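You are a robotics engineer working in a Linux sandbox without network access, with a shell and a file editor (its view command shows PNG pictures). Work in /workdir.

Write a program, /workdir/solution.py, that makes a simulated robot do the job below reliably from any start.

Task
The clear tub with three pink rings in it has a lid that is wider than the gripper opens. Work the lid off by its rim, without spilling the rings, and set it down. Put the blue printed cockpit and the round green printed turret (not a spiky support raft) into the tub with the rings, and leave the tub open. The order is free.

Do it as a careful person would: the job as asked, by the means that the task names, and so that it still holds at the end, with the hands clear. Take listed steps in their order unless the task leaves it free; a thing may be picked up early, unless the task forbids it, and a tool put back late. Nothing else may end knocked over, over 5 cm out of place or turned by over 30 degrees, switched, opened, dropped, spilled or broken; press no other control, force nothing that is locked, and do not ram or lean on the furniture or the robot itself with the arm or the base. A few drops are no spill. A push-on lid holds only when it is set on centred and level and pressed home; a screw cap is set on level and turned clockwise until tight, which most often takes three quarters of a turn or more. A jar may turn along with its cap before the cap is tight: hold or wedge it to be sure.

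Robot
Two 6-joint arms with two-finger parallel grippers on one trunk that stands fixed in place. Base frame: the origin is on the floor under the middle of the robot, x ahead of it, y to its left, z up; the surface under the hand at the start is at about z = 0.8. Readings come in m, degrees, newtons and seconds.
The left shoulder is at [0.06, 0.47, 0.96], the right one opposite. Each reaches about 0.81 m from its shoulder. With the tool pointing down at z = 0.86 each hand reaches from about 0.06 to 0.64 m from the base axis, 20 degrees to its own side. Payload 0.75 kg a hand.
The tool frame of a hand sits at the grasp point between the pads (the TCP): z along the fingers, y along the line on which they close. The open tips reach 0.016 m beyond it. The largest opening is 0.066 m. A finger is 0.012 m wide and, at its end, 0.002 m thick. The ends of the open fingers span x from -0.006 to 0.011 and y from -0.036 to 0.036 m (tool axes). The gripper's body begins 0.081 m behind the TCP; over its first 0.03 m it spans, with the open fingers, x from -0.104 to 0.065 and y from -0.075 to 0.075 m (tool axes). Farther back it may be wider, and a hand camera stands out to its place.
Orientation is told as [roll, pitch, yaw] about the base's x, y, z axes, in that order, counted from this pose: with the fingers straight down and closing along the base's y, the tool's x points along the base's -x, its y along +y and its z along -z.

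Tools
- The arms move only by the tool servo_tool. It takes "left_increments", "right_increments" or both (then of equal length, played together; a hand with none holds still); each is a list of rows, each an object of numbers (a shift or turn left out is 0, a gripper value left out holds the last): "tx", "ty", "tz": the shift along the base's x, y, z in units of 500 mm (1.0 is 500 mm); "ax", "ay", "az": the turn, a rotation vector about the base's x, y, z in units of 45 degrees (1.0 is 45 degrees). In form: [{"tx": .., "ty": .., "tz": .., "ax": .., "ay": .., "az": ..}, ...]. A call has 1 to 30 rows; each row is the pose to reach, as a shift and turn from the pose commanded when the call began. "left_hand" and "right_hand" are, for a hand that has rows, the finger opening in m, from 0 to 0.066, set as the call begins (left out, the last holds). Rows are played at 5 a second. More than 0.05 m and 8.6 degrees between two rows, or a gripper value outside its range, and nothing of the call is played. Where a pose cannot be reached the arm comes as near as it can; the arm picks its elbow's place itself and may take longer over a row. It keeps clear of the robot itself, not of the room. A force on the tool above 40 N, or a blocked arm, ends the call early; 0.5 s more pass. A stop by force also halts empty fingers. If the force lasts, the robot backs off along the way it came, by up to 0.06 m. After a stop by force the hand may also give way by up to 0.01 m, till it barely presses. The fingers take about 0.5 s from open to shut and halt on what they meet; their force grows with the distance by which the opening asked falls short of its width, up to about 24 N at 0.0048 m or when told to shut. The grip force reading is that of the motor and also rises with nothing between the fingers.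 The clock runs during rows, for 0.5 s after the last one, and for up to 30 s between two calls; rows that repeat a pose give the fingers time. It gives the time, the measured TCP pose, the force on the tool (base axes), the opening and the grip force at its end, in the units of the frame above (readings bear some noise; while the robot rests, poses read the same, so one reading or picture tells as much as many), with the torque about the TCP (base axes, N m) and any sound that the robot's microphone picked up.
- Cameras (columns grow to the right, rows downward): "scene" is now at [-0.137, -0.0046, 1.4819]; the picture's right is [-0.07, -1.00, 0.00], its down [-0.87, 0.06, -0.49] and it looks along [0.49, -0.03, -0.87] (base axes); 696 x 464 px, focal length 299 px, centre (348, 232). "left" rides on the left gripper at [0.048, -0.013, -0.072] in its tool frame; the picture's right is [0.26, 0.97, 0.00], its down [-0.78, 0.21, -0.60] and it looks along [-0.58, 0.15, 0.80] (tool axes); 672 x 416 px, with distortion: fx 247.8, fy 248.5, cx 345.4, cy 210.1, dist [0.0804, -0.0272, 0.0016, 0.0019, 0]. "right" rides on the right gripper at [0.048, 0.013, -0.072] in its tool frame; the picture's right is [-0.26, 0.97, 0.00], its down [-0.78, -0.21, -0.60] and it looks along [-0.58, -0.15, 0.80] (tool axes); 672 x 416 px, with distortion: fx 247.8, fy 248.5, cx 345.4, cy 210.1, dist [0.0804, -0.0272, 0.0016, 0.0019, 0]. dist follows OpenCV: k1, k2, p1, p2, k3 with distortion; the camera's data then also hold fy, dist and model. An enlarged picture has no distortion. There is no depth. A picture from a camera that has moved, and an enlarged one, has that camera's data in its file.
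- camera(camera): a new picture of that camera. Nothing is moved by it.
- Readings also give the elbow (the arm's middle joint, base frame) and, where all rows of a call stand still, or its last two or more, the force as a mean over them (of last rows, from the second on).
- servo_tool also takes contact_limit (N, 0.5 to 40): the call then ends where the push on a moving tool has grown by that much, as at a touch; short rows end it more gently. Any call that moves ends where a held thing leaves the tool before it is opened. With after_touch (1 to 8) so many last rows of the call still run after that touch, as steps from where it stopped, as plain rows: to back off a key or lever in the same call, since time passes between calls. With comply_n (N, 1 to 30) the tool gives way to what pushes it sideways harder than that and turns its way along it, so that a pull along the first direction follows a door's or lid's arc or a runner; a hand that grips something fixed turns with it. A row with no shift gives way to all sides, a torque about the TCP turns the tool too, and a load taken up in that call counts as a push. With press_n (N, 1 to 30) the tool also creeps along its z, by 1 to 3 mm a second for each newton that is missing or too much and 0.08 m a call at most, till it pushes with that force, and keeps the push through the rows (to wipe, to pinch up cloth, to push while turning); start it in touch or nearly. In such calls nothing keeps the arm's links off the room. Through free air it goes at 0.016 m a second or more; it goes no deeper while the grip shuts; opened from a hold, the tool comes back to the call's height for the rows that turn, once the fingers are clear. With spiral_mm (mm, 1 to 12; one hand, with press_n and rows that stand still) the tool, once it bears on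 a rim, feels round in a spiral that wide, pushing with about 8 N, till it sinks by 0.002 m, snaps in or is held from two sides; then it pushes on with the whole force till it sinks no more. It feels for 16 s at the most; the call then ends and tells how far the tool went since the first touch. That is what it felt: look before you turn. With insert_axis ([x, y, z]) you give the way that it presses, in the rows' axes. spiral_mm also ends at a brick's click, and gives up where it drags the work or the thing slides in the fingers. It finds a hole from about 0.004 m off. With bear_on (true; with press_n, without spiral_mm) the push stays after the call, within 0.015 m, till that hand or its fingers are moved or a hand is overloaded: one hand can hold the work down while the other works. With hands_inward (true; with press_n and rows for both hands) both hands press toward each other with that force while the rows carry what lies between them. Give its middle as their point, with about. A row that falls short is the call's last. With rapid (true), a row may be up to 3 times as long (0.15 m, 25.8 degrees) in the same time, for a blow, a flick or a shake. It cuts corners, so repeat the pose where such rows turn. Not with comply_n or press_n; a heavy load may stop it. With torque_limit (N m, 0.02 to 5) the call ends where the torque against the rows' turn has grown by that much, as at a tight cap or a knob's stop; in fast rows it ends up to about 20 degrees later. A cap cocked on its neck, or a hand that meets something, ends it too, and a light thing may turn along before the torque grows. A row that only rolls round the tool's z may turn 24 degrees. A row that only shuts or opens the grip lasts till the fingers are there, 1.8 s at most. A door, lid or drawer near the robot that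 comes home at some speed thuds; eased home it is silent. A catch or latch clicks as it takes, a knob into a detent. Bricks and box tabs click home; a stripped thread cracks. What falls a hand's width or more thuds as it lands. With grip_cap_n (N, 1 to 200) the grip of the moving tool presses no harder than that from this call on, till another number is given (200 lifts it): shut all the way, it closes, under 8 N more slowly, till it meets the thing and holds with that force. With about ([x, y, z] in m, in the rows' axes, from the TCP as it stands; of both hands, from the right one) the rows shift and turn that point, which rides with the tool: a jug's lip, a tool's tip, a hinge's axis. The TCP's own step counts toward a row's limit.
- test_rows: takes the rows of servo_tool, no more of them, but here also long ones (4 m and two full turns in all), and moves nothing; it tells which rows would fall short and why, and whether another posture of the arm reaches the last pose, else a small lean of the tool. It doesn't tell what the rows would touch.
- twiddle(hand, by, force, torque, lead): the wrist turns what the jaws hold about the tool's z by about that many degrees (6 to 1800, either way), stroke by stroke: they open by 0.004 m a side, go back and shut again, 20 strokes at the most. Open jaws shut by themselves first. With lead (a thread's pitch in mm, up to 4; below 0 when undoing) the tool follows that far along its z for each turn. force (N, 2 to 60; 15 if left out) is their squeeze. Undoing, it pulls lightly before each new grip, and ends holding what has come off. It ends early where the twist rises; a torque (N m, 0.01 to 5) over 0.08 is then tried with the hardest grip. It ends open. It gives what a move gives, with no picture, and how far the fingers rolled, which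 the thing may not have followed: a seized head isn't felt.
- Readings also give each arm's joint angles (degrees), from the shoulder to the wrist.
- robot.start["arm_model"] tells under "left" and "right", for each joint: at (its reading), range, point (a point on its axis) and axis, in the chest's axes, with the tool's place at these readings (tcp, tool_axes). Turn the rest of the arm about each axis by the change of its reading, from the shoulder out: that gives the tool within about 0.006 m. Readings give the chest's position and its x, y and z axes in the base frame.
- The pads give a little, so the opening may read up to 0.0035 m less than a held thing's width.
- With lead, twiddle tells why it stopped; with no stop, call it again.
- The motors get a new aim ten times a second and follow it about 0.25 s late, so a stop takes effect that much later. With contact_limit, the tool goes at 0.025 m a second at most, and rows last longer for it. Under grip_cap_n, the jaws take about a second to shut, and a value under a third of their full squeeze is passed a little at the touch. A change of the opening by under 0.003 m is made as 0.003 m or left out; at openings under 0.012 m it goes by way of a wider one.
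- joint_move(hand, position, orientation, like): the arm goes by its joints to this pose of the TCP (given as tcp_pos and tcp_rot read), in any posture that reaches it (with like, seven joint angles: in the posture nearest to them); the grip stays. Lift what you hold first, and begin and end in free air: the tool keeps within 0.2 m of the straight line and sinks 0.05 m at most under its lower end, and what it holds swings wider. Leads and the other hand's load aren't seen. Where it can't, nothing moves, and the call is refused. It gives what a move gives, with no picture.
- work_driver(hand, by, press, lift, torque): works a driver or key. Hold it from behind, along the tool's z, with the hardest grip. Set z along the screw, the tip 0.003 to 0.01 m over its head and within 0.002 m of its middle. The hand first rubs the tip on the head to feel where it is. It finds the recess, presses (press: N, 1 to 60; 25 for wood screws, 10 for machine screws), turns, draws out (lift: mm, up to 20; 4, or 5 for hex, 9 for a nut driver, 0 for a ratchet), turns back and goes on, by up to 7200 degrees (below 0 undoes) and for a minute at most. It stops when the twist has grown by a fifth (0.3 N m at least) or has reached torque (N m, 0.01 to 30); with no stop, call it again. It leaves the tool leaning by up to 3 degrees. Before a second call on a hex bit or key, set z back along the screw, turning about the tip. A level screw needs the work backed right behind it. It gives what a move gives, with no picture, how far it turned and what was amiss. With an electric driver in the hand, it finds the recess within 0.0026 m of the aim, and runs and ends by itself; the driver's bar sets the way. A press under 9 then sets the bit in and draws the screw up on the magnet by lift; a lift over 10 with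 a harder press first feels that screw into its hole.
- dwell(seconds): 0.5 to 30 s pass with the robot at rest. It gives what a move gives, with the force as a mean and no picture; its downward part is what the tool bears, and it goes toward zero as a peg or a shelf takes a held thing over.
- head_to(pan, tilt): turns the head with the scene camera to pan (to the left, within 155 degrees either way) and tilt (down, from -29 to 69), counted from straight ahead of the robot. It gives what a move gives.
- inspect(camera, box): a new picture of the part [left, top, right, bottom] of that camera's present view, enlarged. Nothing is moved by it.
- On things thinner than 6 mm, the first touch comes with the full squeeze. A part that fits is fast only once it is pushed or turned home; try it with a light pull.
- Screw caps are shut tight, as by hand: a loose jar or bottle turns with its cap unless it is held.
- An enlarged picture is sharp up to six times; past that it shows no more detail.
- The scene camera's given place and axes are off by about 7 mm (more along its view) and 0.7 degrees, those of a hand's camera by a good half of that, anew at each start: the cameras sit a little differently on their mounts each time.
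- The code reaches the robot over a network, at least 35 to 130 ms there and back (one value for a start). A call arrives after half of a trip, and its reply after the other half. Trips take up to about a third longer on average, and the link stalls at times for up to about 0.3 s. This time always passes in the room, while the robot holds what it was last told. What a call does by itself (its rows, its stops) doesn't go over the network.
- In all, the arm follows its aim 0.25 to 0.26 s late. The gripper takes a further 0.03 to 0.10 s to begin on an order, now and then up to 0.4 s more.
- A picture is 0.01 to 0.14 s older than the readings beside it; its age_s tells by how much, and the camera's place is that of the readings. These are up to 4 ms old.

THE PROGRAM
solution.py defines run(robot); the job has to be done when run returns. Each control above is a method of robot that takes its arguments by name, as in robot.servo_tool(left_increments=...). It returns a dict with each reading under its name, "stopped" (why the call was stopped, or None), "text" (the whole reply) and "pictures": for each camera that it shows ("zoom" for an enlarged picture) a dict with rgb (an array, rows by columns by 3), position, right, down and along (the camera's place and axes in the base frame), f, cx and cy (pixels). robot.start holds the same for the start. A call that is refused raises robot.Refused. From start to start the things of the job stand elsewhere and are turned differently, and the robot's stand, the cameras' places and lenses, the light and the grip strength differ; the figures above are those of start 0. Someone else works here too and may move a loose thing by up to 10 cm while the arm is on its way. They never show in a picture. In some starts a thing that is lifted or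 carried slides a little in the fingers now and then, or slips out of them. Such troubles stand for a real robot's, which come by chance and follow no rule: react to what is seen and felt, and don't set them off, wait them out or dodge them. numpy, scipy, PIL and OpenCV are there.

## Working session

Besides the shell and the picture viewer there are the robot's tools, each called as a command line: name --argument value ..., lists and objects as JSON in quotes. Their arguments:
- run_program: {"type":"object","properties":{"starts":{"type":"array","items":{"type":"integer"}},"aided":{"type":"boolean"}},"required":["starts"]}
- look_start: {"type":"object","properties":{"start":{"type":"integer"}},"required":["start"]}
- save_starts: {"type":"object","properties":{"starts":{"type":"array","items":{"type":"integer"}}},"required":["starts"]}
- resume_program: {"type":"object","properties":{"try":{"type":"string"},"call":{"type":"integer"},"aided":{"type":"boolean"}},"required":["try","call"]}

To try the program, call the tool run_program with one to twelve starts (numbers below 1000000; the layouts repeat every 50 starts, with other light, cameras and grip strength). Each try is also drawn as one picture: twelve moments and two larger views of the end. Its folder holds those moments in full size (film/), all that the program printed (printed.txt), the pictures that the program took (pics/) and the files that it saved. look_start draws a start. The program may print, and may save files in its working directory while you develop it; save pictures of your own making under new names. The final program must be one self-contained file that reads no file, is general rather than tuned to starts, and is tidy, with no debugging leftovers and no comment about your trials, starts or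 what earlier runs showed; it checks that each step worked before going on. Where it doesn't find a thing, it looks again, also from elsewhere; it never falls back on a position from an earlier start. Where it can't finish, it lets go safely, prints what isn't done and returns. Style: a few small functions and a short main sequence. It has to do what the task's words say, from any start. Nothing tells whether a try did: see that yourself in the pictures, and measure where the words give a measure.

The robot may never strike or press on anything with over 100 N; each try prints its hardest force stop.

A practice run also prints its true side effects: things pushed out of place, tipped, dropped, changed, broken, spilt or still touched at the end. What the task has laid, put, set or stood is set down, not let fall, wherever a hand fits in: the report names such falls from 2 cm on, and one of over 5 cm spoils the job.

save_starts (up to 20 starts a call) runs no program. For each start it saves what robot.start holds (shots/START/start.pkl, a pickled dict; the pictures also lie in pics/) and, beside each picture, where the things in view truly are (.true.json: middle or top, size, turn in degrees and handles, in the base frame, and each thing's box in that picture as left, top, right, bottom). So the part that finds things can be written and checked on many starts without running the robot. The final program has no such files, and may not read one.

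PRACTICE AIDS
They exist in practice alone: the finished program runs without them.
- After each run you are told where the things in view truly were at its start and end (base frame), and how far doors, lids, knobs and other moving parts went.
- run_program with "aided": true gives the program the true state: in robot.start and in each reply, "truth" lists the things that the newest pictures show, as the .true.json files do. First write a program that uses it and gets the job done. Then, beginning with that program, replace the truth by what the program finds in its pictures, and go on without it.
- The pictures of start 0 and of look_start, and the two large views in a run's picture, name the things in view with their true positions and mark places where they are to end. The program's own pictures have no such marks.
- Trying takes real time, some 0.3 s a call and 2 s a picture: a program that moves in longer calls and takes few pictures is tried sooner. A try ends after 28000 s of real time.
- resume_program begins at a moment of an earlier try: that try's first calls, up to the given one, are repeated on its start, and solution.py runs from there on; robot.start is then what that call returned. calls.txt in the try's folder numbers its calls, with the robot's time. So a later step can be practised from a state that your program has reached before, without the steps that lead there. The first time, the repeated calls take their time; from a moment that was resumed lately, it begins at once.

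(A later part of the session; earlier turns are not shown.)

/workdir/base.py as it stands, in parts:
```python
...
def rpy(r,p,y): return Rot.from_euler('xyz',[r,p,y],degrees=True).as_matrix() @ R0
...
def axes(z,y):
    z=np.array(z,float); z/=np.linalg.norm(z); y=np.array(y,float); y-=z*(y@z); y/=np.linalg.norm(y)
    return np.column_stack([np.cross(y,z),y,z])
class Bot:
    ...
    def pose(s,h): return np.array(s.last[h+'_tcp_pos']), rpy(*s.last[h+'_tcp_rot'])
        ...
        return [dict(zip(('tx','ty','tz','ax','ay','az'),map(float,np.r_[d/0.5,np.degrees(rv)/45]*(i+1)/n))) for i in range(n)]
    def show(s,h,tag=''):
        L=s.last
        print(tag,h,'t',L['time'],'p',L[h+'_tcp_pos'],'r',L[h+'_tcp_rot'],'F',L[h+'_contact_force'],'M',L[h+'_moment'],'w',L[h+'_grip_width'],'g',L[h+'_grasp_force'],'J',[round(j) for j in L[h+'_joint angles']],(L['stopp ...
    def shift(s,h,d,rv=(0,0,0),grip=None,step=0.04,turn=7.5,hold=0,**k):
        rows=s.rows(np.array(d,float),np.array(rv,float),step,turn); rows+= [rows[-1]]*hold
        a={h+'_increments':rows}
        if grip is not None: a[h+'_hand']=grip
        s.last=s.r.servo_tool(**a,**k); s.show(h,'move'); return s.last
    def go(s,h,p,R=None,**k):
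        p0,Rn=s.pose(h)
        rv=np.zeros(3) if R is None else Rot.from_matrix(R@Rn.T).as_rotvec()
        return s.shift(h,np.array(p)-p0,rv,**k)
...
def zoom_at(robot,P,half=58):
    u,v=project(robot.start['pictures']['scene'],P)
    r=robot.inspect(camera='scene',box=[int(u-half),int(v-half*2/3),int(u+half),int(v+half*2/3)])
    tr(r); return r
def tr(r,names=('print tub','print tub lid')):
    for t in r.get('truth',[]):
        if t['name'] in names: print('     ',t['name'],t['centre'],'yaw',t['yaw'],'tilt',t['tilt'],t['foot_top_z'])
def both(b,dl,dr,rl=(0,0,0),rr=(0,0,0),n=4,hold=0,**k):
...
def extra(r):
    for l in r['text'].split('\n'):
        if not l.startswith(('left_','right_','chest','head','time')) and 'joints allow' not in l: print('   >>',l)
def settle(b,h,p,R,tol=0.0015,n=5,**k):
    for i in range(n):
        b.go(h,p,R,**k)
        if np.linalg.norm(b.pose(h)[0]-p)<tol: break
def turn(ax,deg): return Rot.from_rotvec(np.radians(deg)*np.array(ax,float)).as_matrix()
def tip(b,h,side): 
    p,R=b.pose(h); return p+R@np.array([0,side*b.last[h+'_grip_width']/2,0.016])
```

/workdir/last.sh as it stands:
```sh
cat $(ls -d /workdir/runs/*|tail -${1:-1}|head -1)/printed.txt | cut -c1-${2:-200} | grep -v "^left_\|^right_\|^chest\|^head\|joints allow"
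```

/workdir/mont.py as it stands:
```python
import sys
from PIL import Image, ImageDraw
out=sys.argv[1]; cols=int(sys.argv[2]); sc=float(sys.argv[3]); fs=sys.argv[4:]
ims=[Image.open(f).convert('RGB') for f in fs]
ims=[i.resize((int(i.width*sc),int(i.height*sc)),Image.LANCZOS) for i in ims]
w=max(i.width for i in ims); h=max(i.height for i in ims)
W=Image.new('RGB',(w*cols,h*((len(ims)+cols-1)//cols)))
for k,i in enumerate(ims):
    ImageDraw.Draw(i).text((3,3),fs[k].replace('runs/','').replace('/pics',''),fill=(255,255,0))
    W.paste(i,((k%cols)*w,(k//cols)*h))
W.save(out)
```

run_program --starts '[1]' --aided true

```text
start 1: the program ran to its end; ended at 50 s after 39 calls; force stops 0; side effects: none; picture: runs/009_start1/film.png
truly, at the start (base frame, m): print tub middle [0.33, -0.2, 0.836], turned -90.0 degrees; printed cockpit middle [0.328, 0.091, 0.812], turned -130.0 degrees; printed turret middle [0.423, 0.075, 0.814], turned 180.0 degrees; print tub lid middle [0.33, -0.2, 0.87], turned -90.0 degrees; printed collar middle [0.293, -0.201, 0.825], turned -91.0 degrees; printed collar middle [0.294, -0.149, 0.825], turned -91.0 degrees; printed collar middle [0.293, -0.253, 0.825], turned -91.0 degrees; support raft middle [0.485, 0.105, 0.81], turned -110.0 degrees; turret print middle [0.59, 0.032, 0.921], turned -90.0 degrees; cockpit print middle [0.59, -0.03, 0.918], turned -90.0 degrees; loaded build plate middle [0.59, 0.0, 0.856], turned -90.0 degrees; printed cockpit middle [0.57, 0.21, 0.814], turned -70.0 degrees; plastic scraper middle [0.548, -0.159, 0.803], turned -15.0 degrees; printed hull middle [0.55, -0.33, 0.815], turned -90.0 degrees; steel parts tray middle [0.57, 0.25, 0.81], turned -88.0 degrees;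 support raft middle [0.485, -0.425, 0.812], turned -50.0 degrees
truly, at the end (base frame, m): print tub middle [0.324, -0.199, 0.836], turned -90.0 degrees; printed cockpit middle [0.328, 0.091, 0.812], turned -130.0 degrees; printed turret middle [0.423, 0.075, 0.814], turned 180.0 degrees; printed collar middle [0.378, -0.252, 0.825], turned -90.0 degrees; print tub lid middle [0.324, -0.199, 0.87], turned -90.0 degrees; printed collar middle [0.378, -0.2, 0.825], turned -90.0 degrees; printed collar middle [0.378, -0.148, 0.825], turned -90.0 degrees; support raft middle [0.485, -0.425, 0.812], turned -50.0 degrees; printed hull middle [0.55, -0.33, 0.815], turned -90.0 degrees; support raft middle [0.485, 0.105, 0.81], turned -110.0 degrees; cockpit print middle [0.59, -0.03, 0.918], turned -90.0 degrees; turret print middle [0.59, 0.032, 0.921], turned -90.0 degrees; loaded build plate middle [0.59, 0.0, 0.856], turned -90.0 degrees; plastic scraper middle [0.548, -0.159, 0.803], turned -15.0 degrees; masking tape middle [0.49, -0.575, 0.809], turned -90.0 degrees; beaker middle [0.59, -0.5, 0.845], turned -90.0 degrees
, -0.32, -0.36] w 0.0659 g 0.0 J [-1, 20, 0, 127, 62, 79, -109] 
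   A [ 0.3483 -0.2868  0.8586] B [ 0.2949 -0.2857  0.8972] [-2.6, 12.4, 2.4]
move right t 33.4 p [0.3265, -0.3, 0.8874] r [58.9, -41.3, 41.4] F [-11.9, -3.9, 4.6] M [-0.33, -0.28, -0.42] w 0.0659 g 0.1 J [-1, 22, 0, 126, 61, 81, -105] 
   A [ 0.3468 -0.2866  0.86  ] B [ 0.2963 -0.2857  0.9024] [-2.7, 11.1, 4.0]
      print tub [0.336, -0.191, 0.865] yaw -96.0 tilt 30 [0.796, 0.934]
      print tub lid [0.353, -0.193, 0.894] yaw -96.0 tilt 30 [0.847, 0.941]
move right t 35.2 p [0.325, -0.3392, 0.8849] r [59.8, -41.1, 41.2] F [-12.1, 3.2, 4.4] M [-0.24, -0.16, -0.28] w 0.0659 g 0.0 J [-7, 23, 0, 125, 55, 85, -107] 
      print tub [0.324, -0.198, 0.836] yaw -90.0 tilt 0 [0.8, 0.872]
      print tub lid [0.324, -0.198, 0.87] yaw -90.0 tilt 0 [0.864, 0.875]
move right t 37.5 p [0.3328, -0.3509, 0.9101] r [70.2, 0.4, 0.9] F [12.1, -2.5, -7.1] M [0.22, 0.07, 0.25] w 0.0359 g 0.1 J [-14, 14, 0, 135, 67, 80, -60] 
move right t 38.3 p [0.3323, -0.3321, 0.8938] r [69.3, -0.9, -0.6] F [5.5, -2.4, 5.2] M [0.25, 0.06, 0.2] w 0.0359 g 0.0 J [-10, 16, 0, 138, 72, 76, -64] 
move right t 39.1 p [0.3304, -0.33, 0.8834] r [69.9, -0.5, -0.3] F [4.0, -1.3, 5.1] M [-0.12, 0.01, 0.07] w 0.0359 g 0.1 J [-10, 18, 0, 138, 73, 76, -66] 
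move right t 42.3 p [0.3293, -0.3196, 0.8829] r [70.2, -0.2, -0.2] F [5.5, -3.3, 2.9] M [0.27, 0.05, 0.25] w 0.0359 g 0.1 J [-8, 18, 0, 138, 75, 75, -66] 
      print tub [0.325, -0.198, 0.836] yaw -90.0 tilt 0 [0.8, 0.872]
      print tub lid [0.325, -0.198, 0.87] yaw -90.0 tilt 0 [0.864, 0.875]
move left t 43.8 p [0.3335, -0.057, 0.8365] r [-0.8, -48.9, -89.3] F [9.3, -15.5, -7.5] M [0.07, -0.32, 0.21] w 0.0 g 26.0 J [54, 39, 0, 91, 74, 28, -98] 
move left t 45.3 p [0.3371, -0.0015, 0.9811] r [-0.8, -49.6, -89.2] F [10.0, -13.3, -2.8] M [-0.15, -0.16, 0.29] w 0.0 g 25.8 J [49, 18, 0, 96, 54, 39, -76] 
move right t 47.1 p [0.3283, -0.3193, 0.8822] r [70.2, 0.2, -0.3] F [1.6, -1.4, 2.2] M [0.26, 0.04, 0.07] w 0.0 g 25.8 J [-8, 18, 0, 138, 75, 75, -66] 
      print tub [0.324, -0.199, 0.836] yaw -90.0 tilt 0 [0.8, 0.872]
      print tub lid [0.324, -0.199, 0.87] yaw -90.0 tilt 0 [0.864, 0.875]
move right t 49.4 p [0.3266, -0.3192, 0.9102] r [70.1, 1.6, -0.5] F [1.4, -0.6, -9.4] M [-0.31, -0.13, -0.26] w 0.0 g 25.6 J [-8, 12, 0, 138, 73, 77, -58] 
      print tub [0.324, -0.199, 0.836] yaw -90.0 tilt 0 [0.8, 0.872]
      print tub lid [0.324, -0.199, 0.87] yaw -90.0 tilt 0 [0.864, 0.875]
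```

```bash
cd /workdir; ./last.sh 1 170 | head -60; cd $(ls -d runs/*|tail -1)/pics; python3 /workdir/mont.py /workdir/pics/a.png 2 0.8 $(ls *zoom.png | tail -6)
```

```text
move left t 3.4 p [0.3326, -0.0629, 0.9924] r [-1.7, -49.3, -89.6] F [-11.8, 14.6, -3.1] M [-0.05, -0.23, 0.09] w 0.0 g 25.4 J [54, 26, 0, 80, 45, 41, -63] 
move right t 6.8 p [0.3169, -0.33, 1.0028] r [16.3, -59.2, 76.3] F [-0.7, 1.9, 3.1] M [-0.27, -0.09, -0.15] w 0.0659 g 0.0 J [-7, -7, 0, 130, 59, 83, -115] 
move right t 8.1 p [0.3193, -0.301, 0.919] r [15.7, -59.5, 76.8] F [3.2, -1.3, 5.7] M [0.12, 0.11, 0.23] w 0.0659 g 0.0 J [-1, 6, 0, 136, 67, 71, -130] 
move right t 11.7 p [0.3189, -0.2997, 0.9055] r [16.1, -59.4, 76.4] F [2.0, -1.0, 5.5] M [0.18, 0.15, 0.26] w 0.0659 g 0.1 J [-1, 8, 0, 137, 68, 69, -133] 
dz 0.013023402895555924
move right t 12.7 p [0.3164, -0.3077, 0.9093] r [18.6, -58.7, 73.9] F [5.3, 0.1, -8.3] M [-0.08, -0.09, -0.17] w 0.0659 g 0.0 J [-2, 7, 0, 137, 66, 71, -131] 
move right t 13.5 p [0.3154, -0.337, 0.9165] r [17.1, -58.8, 75.2] F [-2.5, 1.2, -9.7] M [-0.17, -0.08, -0.32] w 0.0659 g 0.0 J [-8, 6, 0, 136, 61, 74, -132] 
move right t 14.5 p [0.3236, -0.33, 0.8695] r [11.5, -59.3, 80.1] F [4.6, -3.1, 4.7] M [0.18, 0.14, 0.21] w 0.0659 g 0.1 J [-7, 15, 0, 137, 66, 68, -144] 
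move right t 15.3 p [0.3194, -0.3273, 0.8607] r [14.6, -59.3, 77.4] F [4.8, -2.3, 4.7] M [0.28, 0.1, 0.25] w 0.0659 g 0.1 J [-6, 17, 0, 137, 67, 68, -144] 
move left t 16.7 p [0.3372, -0.0669, 0.869] r [0.1, -50.5, -90.1] F [3.8, -3.5, 4.9] M [0.02, 0.16, -0.33] w 0.0 g 26.0 J [54, 36, 0, 88, 69, 29, -92] 
move left t 17.5 p [0.3328, -0.0688, 0.8472] r [-0.5, -49.6, -89.6] F [-7.0, 11.5, 4.1] M [-0.05, 0.15, -0.09] w 0.0 g 25.7 J [55, 39, 0, 88, 72, 28, -94] 
move left t 18.3 p [0.3347, -0.071, 0.8494] r [-0.2, -49.5, -89.7] F [-9.9, 14.8, 3.7] M [-0.05, -0.03, 0.11] w 0.0 g 26.1 J [55, 39, 0, 87, 70, 28, -92] 
move left t 19.5 p [0.3348, -0.0944, 0.8531] r [-0.1, -50.1, -89.8] F [-9.9, 16.3, 4.3] M [0.03, 0.23, -0.18] w 0.0 g 25.6 J [56, 42, 0, 82, 66, 28, -87] 
      print tub [0.33, -0.2, 0.836] yaw -90.0 tilt 0 [0.8, 0.872]
      print tub lid [0.33, -0.2, 0.87] yaw -90.0 tilt 0 [0.864, 0.875]
move right t 23.6 p [0.3197, -0.3018, 0.8581] r [14.8, -59.1, 76.8] F [3.1, -12.8, 4.7] M [0.25, -0.04, 0.23] w 0.0659 g 0.0 J [-1, 17, 0, 138, 72, 65, -144] 
 left t 23.6 p [0.3416, -0.091, 0.8505] r [0.4, -49.8, -89.7] F [-4.4, 15.9, 4.0] M [0.03, 0.24, -0.04] w 0.0 g 25.8 J [56, 42, 0, 82, 66, 28, -86] 
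 right t 25.3 p [0.3196, -0.3017, 0.858] r [14.9, -59.1, 76.6] F [3.3, -12.8, 5.1] M [0.2, -0.05, 0.2] w 0.0659 g 0.1 J [-1, 17, 0, 138, 72, 65, -144] 
      print tub [0.337, -0.193, 0.836] yaw -94.0 tilt 0 [0.8, 0.872]
      print tub lid [0.337, -0.193, 0.87] yaw -94.0 tilt 0 [0.864, 0.875]
move right t 26.4 p [0.3192, -0.3011, 0.8612] r [22.5, -57.6, 69.8] F [-9.7, -7.3, 3.7] M [-0.36, -0.38, -0.46] w 0.0659 g 0.1 J [-1, 17, 0, 137, 70, 66, -138] 
   A [ 0.35   -0.2878  0.8465] B [ 0.2855 -0.2868  0.86  ] [-5.0, 14.1, 3.2]
move right t 27.4 p [0.3193, -0.3008, 0.8653] r [29.4, -56.1, 64.1] F [-9.9, -6.7, 2.5] M [-0.31, -0.39, -0.42] w 0.0659 g 0.0 J [-1, 17, 0, 135, 68, 68, -132] 
   A [ 0.349  -0.2874  0.8485] B [ 0.2856 -0.2865  0.8665] [-3.1, 13.8, 3.8]
move right t 28.4 p [0.3205, -0.3003, 0.869] r [35.1, -54.7, 59.4] F [-10.7, -7.6, 5.2] M [-0.38, -0.43, -0.48] w 0.0659 g 0.0 J [-1, 18, 0, 134, 67, 70, -128] 
   A [ 0.3491 -0.2868  0.8505] B [ 0.2869 -0.286   0.8724] [-2.8, 14.0, 4.0]
move right t 29.4 p [0.3209, -0.3003, 0.8731] r [41.5, -52.3, 54.5] F [-11.9, -6.1, 4.3] M [-0.33, -0.36, -0.47] w 0.0659 g 0.1 J [-1, 18, 0, 132, 65, 73, -123] 
   A [ 0.3479 -0.2867  0.8524] B [ 0.2877 -0.2862  0.8791] [-3.0, 12.8, 4.2]
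move right t 30.4 p [0.3227, -0.3001, 0.8772] r [46.4, -50.0, 50.6] F [-10.4, -5.6, 3.6] M [-0.33, -0.37, -0.45] w 0.0659 g 0.0 J [-1, 19, 0, 130, 64, 75, -118] 
   A [ 0.3483 -0.2865  0.8548] B [ 0.29   -0.2859  0.8854] [-3.6, 12.8, 2.8]
move right t 31.4 p [0.325, -0.3003, 0.8807] r [50.8, -47.5, 47.2] F [-9.8, -5.4, 5.2] M [-0.36, -0.44, -0.48] w 0.0659 g 0.0 J [-1, 20, 0, 128, 63, 77, -114] 
   A [ 0.349  -0.2867  0.8566] B [ 0.2929 -0.2861  0.8911] [-3.3, 12.3, 2.5]
move right t 32.4 p [0.3261, -0.3001, 0.8845] r [54.9, -44.2, 44.0] F [-13.3, -6.8, 4.0] M [-0.27, -0.32, -0.36] w 0.0659 g 0.0 J [-1, 20, 0, 127, 62, 79, -109] 
   A [ 0.3483 -0.2868  0.8586] B [ 0.2949 -0.2857  0.8972] [-2.6, 12.4, 2.4]
move right t 33.4 p [0.3265, -0.3, 0.8874] r [58.9, -41.3, 41.4] F [-11.9, -3.9, 4.6] M [-0.33, -0.28, -0.42] w 0.0659 g 0.1 J [-1, 22, 0, 126, 61, 81, -105] 
   A [ 0.3468 -0.2866  0.86  ] B [ 0.2963 -0.2857  0.9024] [-2.7, 11.1, 4.0]
      print tub [0.336, -0.191, 0.865] yaw -96.0 tilt 30 [0.796, 0.934]
      print tub lid [0.353, -0.193, 0.894] yaw -96.0 tilt 30 [0.847, 0.941]
move right t 35.2 p [0.325, -0.3392, 0.8849] r [59.8, -41.1, 41.2] F [-12.1, 3.2, 4.4] M [-0.24, -0.16, -0.28] w 0.0659 g 0.0 J [-7, 23, 0, 125, 55, 85, -107] 
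      print tub [0.324, -0.198, 0.836] yaw -90.0 tilt 0 [0.8, 0.872]
      print tub lid [0.324, -0.198, 0.87] yaw -90.0 tilt 0 [0.864, 0.875]
move right t 37.5 p [0.3328, -0.3509, 0.9101] r [70.2, 0.4, 0.9] F [12.1, -2.5, -7.1] M [0.22, 0.07, 0.25] w 0.0359 g 0.1 J [-14, 14, 0, 135, 67, 80, -60] 
move right t 38.3 p [0.3323, -0.3321, 0.8938] r [69.3, -0.9, -0.6] F [5.5, -2.4, 5.2] M [0.25, 0.06, 0.2] w 0.0359 g 0.0 J [-10, 16, 0, 138, 72, 76, -64] 
move right t 39.1 p [0.3304, -0.33, 0.8834] r [69.9, -0.5, -0.3] F [4.0, -1.3, 5.1] M [-0.12, 0.01, 0.07] w 0.0359 g 0.1 J [-10, 18, 0, 138, 73, 76, -66] 
move right t 42.3 p [0.3293, -0.3196, 0.8829] r [70.2, -0.2, -0.2] F [5.5, -3.3, 2.9] M [0.27, 0.05, 0.25] w 0.0359 g 0.1 J [-8, 18, 0, 138, 75, 75, -66] 
      print tub [0.325, -0.198, 0.836] yaw -90.0 tilt 0 [0.8, 0.872]
      print tub lid [0.325, -0.198, 0.87] yaw -90.0 tilt 0 [0.864, 0.875]
move left t 43.8 p [0.3335, -0.057, 0.8365] r [-0.8, -48.9, -89.3] F [9.3, -15.5, -7.5] M [0.07, -0.32, 0.21] w 0.0 g 26.0 J [54, 39, 0, 91, 74, 28, -98] 
move left t 45.3 p [0.3371, -0.0015, 0.9811] r [-0.8, -49.6, -89.2] F [10.0, -13.3, -2.8] M [-0.15, -0.16, 0.29] w 0.0 g 25.8 J [49, 18, 0, 96, 54, 39, -76] 
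move right t 47.1 p [0.3283, -0.3193, 0.8822] r [70.2, 0.2, -0.3] F [1.6, -1.4, 2.2] M [0.26, 0.04, 0.07] w 0.0 g 25.8 J [-8, 18, 0, 138, 75, 75, -66] 
      print tub [0.324, -0.199, 0.836] yaw -90.0 tilt 0 [0.8, 0.872]
      print tub lid [0.324, -0.199, 0.87] yaw -90.0 tilt 0 [0.864, 0.875]
move right t 49.4 p [0.3266, -0.3192, 0.9102] r [70.1, 1.6, -0.5] F [1.4, -0.6, -9.4] M [-0.31, -0.13, -0.26] w 0.0 g 25.6 J [-8, 12, 0, 138, 73, 77, -58] 
      print tub [0.324, -0.199, 0.836] yaw -90.0 tilt 0 [0.8, 0.872]
      print tub lid [0.324, -0.199, 0.87] yaw -90.0 tilt 0 [0.864, 0.875]
```

View /workdir/pics/a.png

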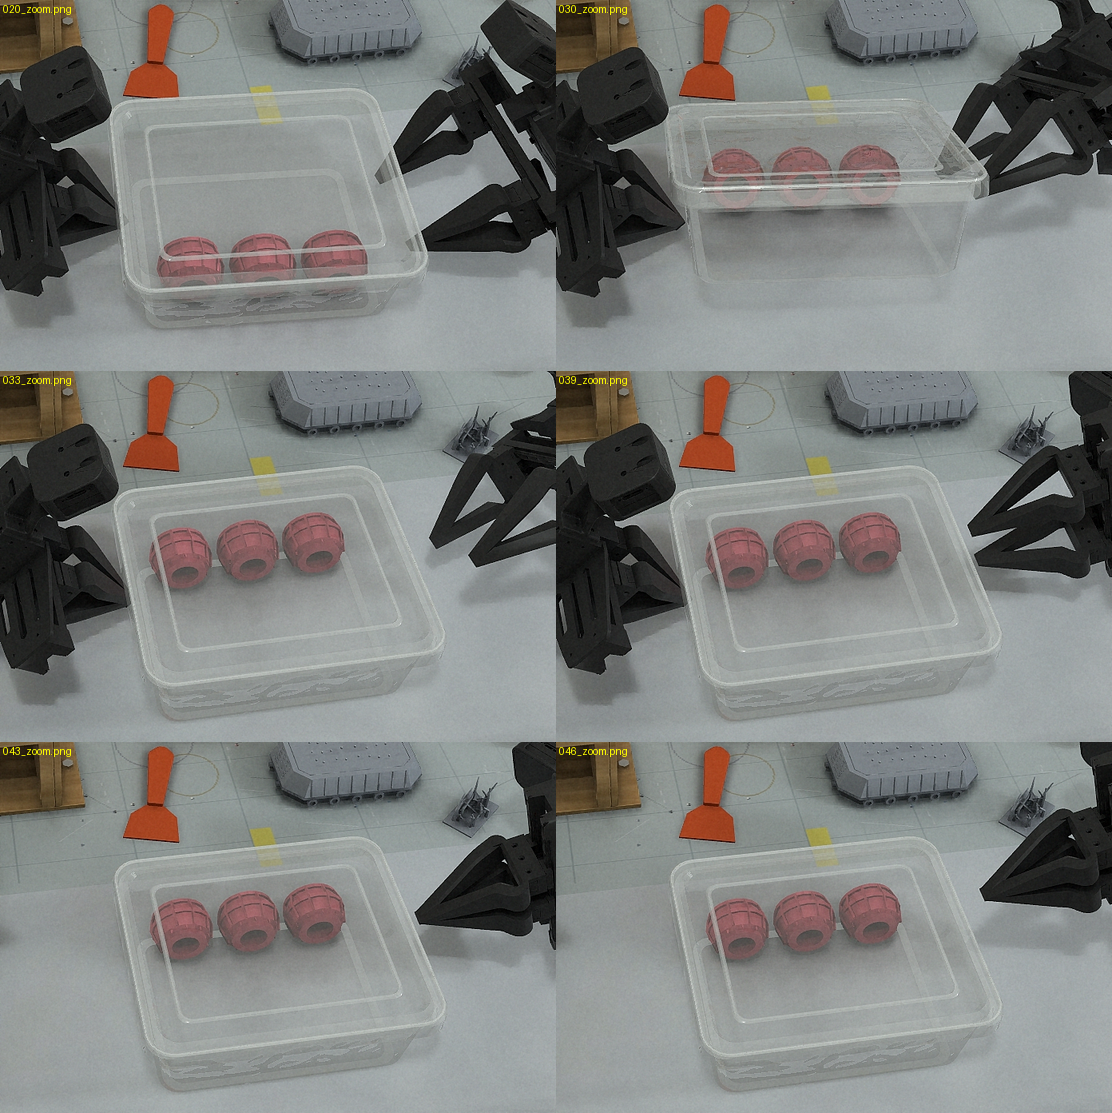

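```bash
cd /workdir; python3 - <<'E'
s=open('base.py').read()
s=s.replace("def show(s,h,tag=''):\n","def show(s,h,tag=''):\n        if s.quiet and tag: return\n").replace("s.n=0","s.n=0; s.quiet=True")
s=s.replace("""    for t in r.get('truth',[]):
        if t['name'] in names: print('     ',t['name'],t['centre'],'yaw',t['yaw'],'tilt',t['tilt'],t['foot_top_z'])""",
"""    print('     ',[(t['name'][-3:],t['centre'],t['yaw'],t['tilt']) for t in r.get('truth',[]) if t['name'] in names])""")
s=s.replace("and 'joints allow' not in l:","and 'joints allow' not in l and 'stops so far' not in l:")
open('base.py','w').write(s)
E
cat > e8.py <<'E'
def run(robot):
    b=Bot(robot)
    tub=[np.array(t['centre']) for t in robot.start['truth'] if t['name']=='print tub'][0]
    th=np.radians(35)
    zl=np.array([0,-np.cos(th),-np.sin(th)]); RL=axes(zl,[1,0,0])
    GL=np.array([tub[0]-0.005,tub[1]+0.092,0.840+0.006])-0.016*zl
    th=np.radians(30); W=0.05
    zr=np.array([0,np.cos(th),-np.sin(th)]); RR=turn([0,0,1],2)@turn([0,1,0],8)@axes(zr,[-1,0,0])
    A=RR@np.array([0,-W/2,0.016])
    b.go('left',GL+[0,0.03,0.14],RL)
    P=np.array([tub[0],tub[1]-0.085,0.875+0.03])-A
    b.go('right',P+[0,-0.03,0.08],RR,grip=W); settle(b,'right',P,RR,0.004)
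    r=b.shift('right',[0,0,0],hold=14,press_n=5,insert_axis=[0,0,-1]); extra(r); b.show('right')
    dz=tip(b,'right',-1)[2]-0.005-0.875; print('dz',dz)
    b.go('right',P+[0,-0.01,0.005],RR); b.go('right',P+[0,-0.04,0],RR)
    P=np.array([tub[0],tub[1]-0.091-0.022,0.835+dz])-A
    settle(b,'right',P,RR,0.002)
    b.go('left',GL+[0,0.03,0.01],RL); settle(b,'left',GL+[0,0.025,0],RL,0.003); b.go('left',GL+[0,0.0,0],RL,step=0.01)
    b.go('right',P+[0,0.018,0],RR,step=0.01)
    zoom_at(robot,tub+[0,0,0.03],80)
    done=False
    for N in (6,10,14,19,25):
        for i in range(6):
            e=N+b.last['right_contact_force'][1]
            if abs(e)<1.5: break
            b.shift('right',[0,np.clip(e*0.0005,-0.004,0.004),0])
        print('N',N); b.show('right'); b.show('left')
        for i in range(8):
            p,Rn=b.pose('right'); e=N+b.last['right_contact_force'][1]
            r=b.shift('right',[0,np.clip(e*0.0005,-0.004,0.004),0],rv=[0,np.radians(4),0],turn=2,about=list(map(float,Rn@np.array([0,-W/2,0.016])))); extra(r)
            print('   A',(tip(b,'right',-1)-[0,0,dz]).round(4),'B',(tip(b,'right',1)-[0,0,dz]).round(4), r['right_contact_force'],r['right_moment'],r['left_contact_force'])
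            z=zoom_at(robot,tub+[0,0,0.03],80)
            if 'pop' in r['text']: done=True; break
            if [t['tilt'] for t in z['truth'] if t['name']=='print tub'][0]>=3: break
        if done: break
        p,Rn=b.pose('right')
        b.shift('right',[0,0,0],rv=[0,-np.radians(4*min(i+1,3)),0],turn=2,about=list(map(float,Rn@np.array([0,-W/2,0.016]))))
    extra(b.shift('right',[0,-0.045,-0.004],step=0.01))
    zoom_at(robot,tub+[0,0,0.03],80)
    th=20; R=rpy(90-th,0,0); z=R[:,2]
    E=np.array([tub[0],tub[1]-0.1025,0.8695+dz])
    G=E+(0.008-0.016)*z
    b.go('right',G+[0,-0.04,0.03],R,grip=0.036); settle(b,'right',G+[0,-0.02,0],R,0.002)
    r=b.shift('right',[0,0,0],hold=12,press_n=5,insert_axis=[0,1,0]); extra(r); b.show('right')
    zoom_at(robot,tub+[0,0,0.03],80)
    extra(b.shift('left',[0,0.04,0],step=0.01)); extra(b.shift('left',[0,0.06,0.14])); b.show('right')
    extra(b.shift('right',[0,0,0],grip=0.0,hold=4)); b.show('right')
    zoom_at(robot,tub+[0,0,0.03],80)
    extra(b.shift('right',[0,0,0.035],step=0.005)); b.show('right')
    zoom_at(robot,tub+[0,0,0.03],80); robot.camera(camera='right')
E
cat base.py e8.py > solution.py
```

```text
(no output)
```

run_program --starts '[1]' --aided true

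```text
start 1: the program ran to its end; ended at 75 s after 77 calls; force stops 0; side effects: print tub is still touched; print tub/cap is still touched; picture: runs/010_start1/film.png
truly, at the start (base frame, m): print tub middle [0.33, -0.2, 0.836], turned -90.0 degrees; printed cockpit middle [0.328, 0.091, 0.812], turned -130.0 degrees; printed turret middle [0.423, 0.075, 0.814], turned 180.0 degrees; print tub lid middle [0.33, -0.2, 0.87], turned -90.0 degrees; printed collar middle [0.293, -0.201, 0.825], turned -91.0 degrees; printed collar middle [0.294, -0.149, 0.825], turned -91.0 degrees; printed collar middle [0.293, -0.253, 0.825], turned -91.0 degrees; support raft middle [0.485, 0.105, 0.81], turned -110.0 degrees; turret print middle [0.59, 0.032, 0.921], turned -90.0 degrees; cockpit print middle [0.59, -0.03, 0.918], turned -90.0 degrees; loaded build plate middle [0.59, 0.0, 0.856], turned -90.0 degrees; printed cockpit middle [0.57, 0.21, 0.814], turned -70.0 degrees; plastic scraper middle [0.548, -0.159, 0.803], turned -15.0 degrees; printed hull middle [0.55, -0.33, 0.815], turned -90.0 degrees; steel parts tray middle [0.57, 0.25, 0.81], turned -88.0 degrees; support raft middle [0.485, -0.425, 0.812], turned -50.0 degrees
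truly, at the end (base frame, m): print tub middle [0.332, -0.202, 0.85], turned -90.0 degrees; printed cockpit middle [0.328, 0.091, 0.812], turned -130.0 degrees; printed turret middle [0.423, 0.075, 0.814], turned 180.0 degrees; printed collar middle [0.294, -0.257, 0.848], turned -91.0 degrees; print tub lid middle [0.333, -0.197, 0.883], turned -90.0 degrees; printed collar middle [0.294, -0.205, 0.84], turned -91.0 degrees; printed collar middle [0.296, -0.152, 0.832], turned -91.0 degrees; support raft middle [0.485, -0.425, 0.812], turned -50.0 degrees; printed hull middle [0.55, -0.33, 0.815], turned -90.0 degrees; support raft middle [0.485, 0.105, 0.81], turned -110.0 degrees; turret print middle [0.59, 0.032, 0.921], turned -90.0 degrees; cockpit print middle [0.59, -0.03, 0.918], turned -90.0 degrees; loaded build plate middle [0.59, 0.0, 0.856], turned -90.0 degrees; plastic scraper middle [0.548, -0.159, 0.803], turned -15.0 degrees; masking tape middle [0.49, -0.575, 0.809], turned -90.0 degrees; beaker middle [0.59, -0.5, 0.845], turned -90.0 degrees
.2887  0.8465] [-6.4, -15.3, -2.2] [-0.44, -0.48, -0.19] [-0.7, 12.6, 6.5]
      [('tub', [0.335, -0.196, 0.837], -91.0, 1), ('lid', [0.335, -0.195, 0.871], -91.0, 1)]
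   A [ 0.3313 -0.2873  0.832 ] B [ 0.2853 -0.2878  0.8516] [-10.4, -15.7, 4.6] [-0.36, -0.55, -0.24] [-1.5, 14.6, 5.7]
      [('tub', [0.336, -0.195, 0.84], -91.0, 2), ('lid', [0.336, -0.194, 0.873], -91.0, 2)]
   A [ 0.3318 -0.2871  0.8316] B [ 0.2873 -0.2876  0.8543] [-9.2, -20.2, 4.1] [-0.29, -0.5, -0.13] [-0.7, 15.0, 7.0]
      [('tub', [0.337, -0.195, 0.841], -90.0, 3), ('lid', [0.337, -0.193, 0.874], -90.0, 3)]
N 25
 right t 53.0 p [0.3106, -0.2999, 0.844] r [32.6, -54.7, 62.9] F [11.5, -24.6, -4.6] M [0.25, 0.63, 0.57] w 0.05 g 0.0 J [0, 22, 0, 135, 68, 68, -134] 
 left t 53.0 p [0.3351, -0.0897, 0.8565] r [1.1, -55.1, -90.4] F [-5.0, 21.4, 6.9] M [0.11, 0.14, -0.17] w 0.0659 g 0.1 J [56, 40, 0, 86, 84, 27, -104] 
   A [ 0.3322 -0.2858  0.8284] B [ 0.2851 -0.2863  0.845 ] [-7.3, -18.3, -1.3] [-0.44, -0.62, -0.36] [-4.5, 20.9, 8.7]
      [('tub', [0.337, -0.194, 0.837], -91.0, 1), ('lid', [0.337, -0.193, 0.871], -91.0, 1)]
   A [ 0.3338 -0.2854  0.8314] B [ 0.2876 -0.2858  0.8506] [-9.7, -24.1, 2.9] [-0.36, -0.66, -0.22] [-4.1, 22.8, 9.0]
      [('tub', [0.339, -0.193, 0.839], -91.0, 2), ('lid', [0.339, -0.191, 0.873], -91.0, 2)]
   A [ 0.3335 -0.2847  0.8307] B [ 0.2887 -0.2852  0.853 ] [-10.9, -24.0, 4.1] [-0.35, -0.67, -0.27] [-3.1, 21.3, 8.4]
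      [('tub', [0.34, -0.192, 0.841], -90.0, 3), ('lid', [0.34, -0.191, 0.874], -90.0, 3)]
      [('tub', [0.332, -0.198, 0.836], -89.0, 0), ('lid', [0.332, -0.198, 0.87], -89.0, 0)]
 right t 67.8 p [0.3296, -0.3039, 0.873] r [70.0, 0.2, 0.0] F [6.0, -2.6, 1.4] M [0.27, 0.01, 0.25] w 0.0359 g 0.1 J [-5, 20, 0, 138, 78, 73, -67] 
      [('tub', [0.332, -0.199, 0.836], -89.0, 0), ('lid', [0.332, -0.199, 0.87], -89.0, 0)]
 right t 70.7 p [0.3288, -0.3034, 0.8726] r [70.0, 0.3, 0.0] F [4.9, -2.1, 0.8] M [0.25, 0.06, 0.23] w 0.0359 g 0.0 J [-4, 20, 0, 138, 78, 73, -67] 
 right t 72.5 p [0.3287, -0.3032, 0.8725] r [70.0, 0.5, 0.0] F [1.9, -1.5, 2.2] M [0.1, -0.12, 0.08] w 0.0137 g 32.8 J [-4, 20, 0, 138, 78, 73, -67] 
      [('tub', [0.332, -0.197, 0.836], -90.0, 0), ('lid', [0.332, -0.197, 0.87], -90.0, 0)]
 right t 74.8 p [0.328, -0.303, 0.9002] r [70.0, 1.1, 0.0] F [10.8, 0.5, -10.7] M [-0.33, -0.17, -0.26] w 0.0118 g 33.4 J [-4, 14, 0, 138, 76, 74, -61] 
      [('tub', [0.332, -0.202, 0.85], -90.0, 9), ('lid', [0.333, -0.197, 0.883], -90.0, 9)]
```

```bash
cd /workdir; ./last.sh 1 170 | head -60
```

```text
 right t 11.6 p [0.3098, -0.2997, 0.8933] r [14.5, -60.3, 79.8] F [3.0, -2.9, 12.0] M [0.29, -0.03, 0.24] w 0.05 g 0.1 J [-1, 10, 0, 138, 68, 69, -138] 
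dz 0.0025238421627636898
      [('tub', [0.33, -0.2, 0.836], -90.0, 0), ('lid', [0.33, -0.2, 0.87], -90.0, 0)]
N 6
 right t 26.3 p [0.307, -0.3056, 0.8464] r [17.0, -58.9, 76.8] F [6.8, -8.4, -3.4] M [0.27, 0.06, 0.22] w 0.05 g 0.1 J [-2, 19, 0, 139, 71, 66, -146] 
 left t 26.3 p [0.3263, -0.0949, 0.8583] r [0.5, -55.6, -90.3] F [-6.3, 12.1, 5.5] M [-0.02, 0.18, -0.14] w 0.0659 g 0.0 J [56, 40, 0, 86, 85, 27, -105] 
   A [ 0.3277 -0.2916  0.8323] B [ 0.2787 -0.2927  0.8431] [-10.3, -2.1, 1.8] [-0.32, -0.21, -0.27] [-5.1, 10.7, 5.1]
      [('tub', [0.33, -0.199, 0.836], -90.0, 0), ('lid', [0.33, -0.199, 0.87], -90.0, 0)]
   A [ 0.3282 -0.2913  0.8334] B [ 0.2801 -0.2924  0.8471] [-10.9, -4.6, 2.7] [-0.35, -0.32, -0.28] [-5.3, 10.7, 5.0]
      [('tub', [0.331, -0.198, 0.837], -90.0, 1), ('lid', [0.331, -0.198, 0.871], -90.0, 1)]
   A [ 0.3282 -0.2908  0.8323] B [ 0.281  -0.2919  0.8489] [-11.4, -6.2, 3.9] [-0.35, -0.35, -0.25] [-4.0, 11.5, 5.8]
      [('tub', [0.331, -0.198, 0.838], -90.0, 1), ('lid', [0.331, -0.197, 0.871], -90.0, 1)]
   A [ 0.3281 -0.2905  0.8331] B [ 0.2822 -0.2916  0.8534] [-12.4, -6.7, 4.8] [-0.26, -0.26, -0.17] [-3.8, 10.5, 5.0]
      [('tub', [0.332, -0.198, 0.839], -90.0, 2), ('lid', [0.332, -0.197, 0.873], -90.0, 2)]
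   A [ 0.3279 -0.2904  0.8337] B [ 0.2836 -0.2915  0.8569] [-10.8, -4.7, 4.8] [-0.26, -0.29, -0.22] [-2.9, 9.5, 5.1]
      [('tub', [0.333, -0.198, 0.84], -90.0, 3), ('lid', [0.333, -0.196, 0.874], -90.0, 3)]
N 10
 right t 34.8 p [0.3083, -0.3049, 0.8466] r [32.5, -55.5, 63.7] F [12.7, -8.6, -6.4] M [0.24, 0.29, 0.33] w 0.05 g 0.0 J [-1, 21, 0, 136, 67, 69, -136] 
 left t 34.8 p [0.329, -0.0939, 0.8577] r [0.9, -55.5, -90.5] F [-2.4, 10.4, 5.5] M [0.0, 0.09, -0.22] w 0.0659 g 0.1 J [56, 40, 0, 86, 85, 27, -105] 
   A [ 0.3283 -0.2904  0.8299] B [ 0.2814 -0.2913  0.8471] [-7.0, -9.5, -1.0] [-0.32, -0.32, -0.23] [-3.2, 11.0, 4.6]
      [('tub', [0.332, -0.198, 0.837], -91.0, 1), ('lid', [0.332, -0.197, 0.871], -91.0, 1)]
   A [ 0.3294 -0.2897  0.8326] B [ 0.2834 -0.291   0.8529] [-10.7, -7.0, 3.8] [-0.31, -0.38, -0.28] [-3.2, 10.6, 6.8]
      [('tub', [0.333, -0.197, 0.839], -90.0, 2), ('lid', [0.333, -0.196, 0.873], -90.0, 2)]
   A [ 0.3294 -0.2893  0.8321] B [ 0.2849 -0.2905  0.8553] [-10.4, -9.4, 4.5] [-0.32, -0.42, -0.27] [-3.1, 11.7, 5.5]
      [('tub', [0.334, -0.197, 0.84], -90.0, 3), ('lid', [0.334, -0.195, 0.874], -90.0, 3)]
N 14
 right t 41.0 p [0.3087, -0.3035, 0.8456] r [32.6, -55.2, 63.4] F [12.2, -12.8, -7.6] M [0.24, 0.34, 0.33] w 0.05 g 0.0 J [-1, 21, 0, 135, 67, 68, -135] 
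 left t 41.0 p [0.3308, -0.0929, 0.8576] r [1.0, -55.5, -90.5] F [-2.1, 10.5, 5.3] M [0.02, 0.12, -0.26] w 0.0659 g 0.0 J [56, 40, 0, 86, 84, 27, -105] 
   A [ 0.3295 -0.2893  0.8297] B [ 0.2825 -0.2901  0.8466] [-8.5, -10.7, -0.6] [-0.39, -0.45, -0.26] [-1.8, 11.6, 5.8]
      [('tub', [0.334, -0.197, 0.837], -91.0, 1), ('lid', [0.334, -0.196, 0.871], -91.0, 1)]
   A [ 0.3308 -0.2888  0.8316] B [ 0.285  -0.2897  0.8514] [-10.2, -12.1, 4.1] [-0.31, -0.41, -0.22] [-2.2, 12.7, 5.6]
      [('tub', [0.335, -0.196, 0.839], -90.0, 2), ('lid', [0.335, -0.195, 0.873], -90.0, 2)]
   A [ 0.3306 -0.2883  0.8321] B [ 0.286 -0.289  0.855] [-11.5, -13.4, 4.8] [-0.29, -0.44, -0.17] [-1.3, 12.6, 5.3]
      [('tub', [0.336, -0.196, 0.841], -90.0, 3), ('lid', [0.336, -0.194, 0.875], -90.0, 3)]
N 19
 right t 46.7 p [0.3094, -0.302, 0.8454] r [32.5, -54.8, 63.1] F [10.8, -17.9, -6.0] M [0.22, 0.51, 0.45] w 0.05 g 0.7 J [-1, 21, 0, 136, 67, 68, -135] 
 left t 46.7 p [0.3331, -0.0916, 0.8569] r [1.2, -55.4, -90.5] F [-1.9, 13.5, 7.1] M [0.04, 0.15, -0.32] w 0.0659 g 0.0 J [56, 40, 0, 86, 84, 27, -105] 
   A [ 0.3309 -0.2881  0.8297] B [ 0.2838 -0.2887  0.8465] [-6.4, -15.3, -2.2] [-0.44, -0.48, -0.19] [-0.7, 12.6, 6.5]
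      [('tub', [0.335, -0.196, 0.837], -91.0, 1), ('lid', [0.335, -0.195, 0.871], -91.0, 1)]
   A [ 0.3313 -0.2873  0.832 ] B [ 0.2853 -0.2878  0.8516] [-10.4, -15.7, 4.6] [-0.36, -0.55, -0.24] [-1.5, 14.6, 5.7]
      [('tub', [0.336, -0.195, 0.84], -91.0, 2), ('lid', [0.336, -0.194, 0.873], -91.0, 2)]
   A [ 0.3318 -0.2871  0.8316] B [ 0.2873 -0.2876  0.8543] [-9.2, -20.2, 4.1] [-0.29, -0.5, -0.13] [-0.7, 15.0, 7.0]
      [('tub', [0.337, -0.195, 0.841], -90.0, 3), ('lid', [0.337, -0.193, 0.874], -90.0, 3)]
N 25
 right t 53.0 p [0.3106, -0.2999, 0.844] r [32.6, -54.7, 62.9] F [11.5, -24.6, -4.6] M [0.25, 0.63, 0.57] w 0.05 g 0.0 J [0, 22, 0, 135, 68, 68, -134] 
 left t 53.0 p [0.3351, -0.0897, 0.8565] r [1.1, -55.1, -90.4] F [-5.0, 21.4, 6.9] M [0.11, 0.14, -0.17] w 0.0659 g 0.1 J [56, 40, 0, 86, 84, 27, -104] 
   A [ 0.3322 -0.2858  0.8284] B [ 0.2851 -0.2863  0.845 ] [-7.3, -18.3, -1.3] [-0.44, -0.62, -0.36] [-4.5, 20.9, 8.7]
      [('tub', [0.337, -0.194, 0.837], -91.0, 1), ('lid', [0.337, -0.193, 0.871], -91.0, 1)]
   A [ 0.3338 -0.2854  0.8314] B [ 0.2876 -0.2858  0.8506] [-9.7, -24.1, 2.9] [-0.36, -0.66, -0.22] [-4.1, 22.8, 9.0]
      [('tub', [0.339, -0.193, 0.839], -91.0, 2), ('lid', [0.339, -0.191, 0.873], -91.0, 2)]
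   A [ 0.3335 -0.2847  0.8307] B [ 0.2887 -0.2852  0.853 ] [-10.9, -24.0, 4.1] [-0.35, -0.67, -0.27] [-3.1, 21.3, 8.4]
      [('tub', [0.34, -0.192, 0.841], -90.0, 3), ('lid', [0.34, -0.191, 0.874], -90.0, 3)]
      [('tub', [0.332, -0.198, 0.836], -89.0, 0), ('lid', [0.332, -0.198, 0.87], -89.0, 0)]
 right t 67.8 p [0.3296, -0.3039, 0.873] r [70.0, 0.2, 0.0] F [6.0, -2.6, 1.4] M [0.27, 0.01, 0.25] w 0.0359 g 0.1 J [-5, 20, 0, 138, 78, 73, -67] 
      [('tub', [0.332, -0.199, 0.836], -89.0, 0), ('lid', [0.332, -0.199, 0.87], -89.0, 0)]
 right t 70.7 p [0.3288, -0.3034, 0.8726] r [70.0, 0.3, 0.0] F [4.9, -2.1, 0.8] M [0.25, 0.06, 0.23] w 0.0359 g 0.0 J [-4, 20, 0, 138, 78, 73, -67] 
 right t 72.5 p [0.3287, -0.3032, 0.8725] r [70.0, 0.5, 0.0] F [1.9, -1.5, 2.2] M [0.1, -0.12, 0.08] w 0.0137 g 32.8 J [-4, 20, 0, 138, 78, 73, -67] 
      [('tub', [0.332, -0.197, 0.836], -90.0, 0), ('lid', [0.332, -0.197, 0.87], -90.0, 0)]
 right t 74.8 p [0.328, -0.303, 0.9002] r [70.0, 1.1, 0.0] F [10.8, 0.5, -10.7] M [-0.33, -0.17, -0.26] w 0.0118 g 33.4 J [-4, 14, 0, 138, 76, 74, -61] 
      [('tub', [0.332, -0.202, 0.85], -90.0, 9), ('lid', [0.333, -0.197, 0.883], -90.0, 9)]
```

```bash
cd /workdir; cd $(ls -d runs/*|tail -1)/pics; python3 - <<'E'
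from PIL import Image
import glob
fs=sorted(glob.glob('*zoom.png')); print(fs)
W=Image.new('RGB',(1400,700))
for k,f in enumerate([fs[0],fs[5],fs[15],fs[17]]):
    W.paste(Image.open(f).crop((430,150,696,400)).resize((350*2//1,350*2//1)).resize((350,350)) if 0 else Image.open(f).crop((440,170,640,370)).resize((350,350),Image.LANCZOS),(k*350,0))
fs=sorted(glob.glob('/workdir/runs/007_start3/pics/*zoom.png'))
for k,f in enumerate([fs[4],fs[5],fs[6],fs[7]]):
    W.paste(Image.open(f).crop((380,50,660,330)).resize((350,350),Image.LANCZOS),(k*350,350))
W.save('/workdir/pics/a.png')
E
```

```text
['018_zoom.png', '027_zoom.png', '029_zoom.png', '032_zoom.png', '034_zoom.png', '036_zoom.png', '041_zoom.png', '043_zoom.png', '045_zoom.png', '050_zoom.png', '052_zoom.png', '054_zoom.png', '058_zoom.png', '060_zoom.png', '062_zoom.png', '067_zoom.png', '069_zoom.png', '071_zoom.png', '075_zoom.png', '081_zoom.png', '086_zoom.png', '089_zoom.png']
```

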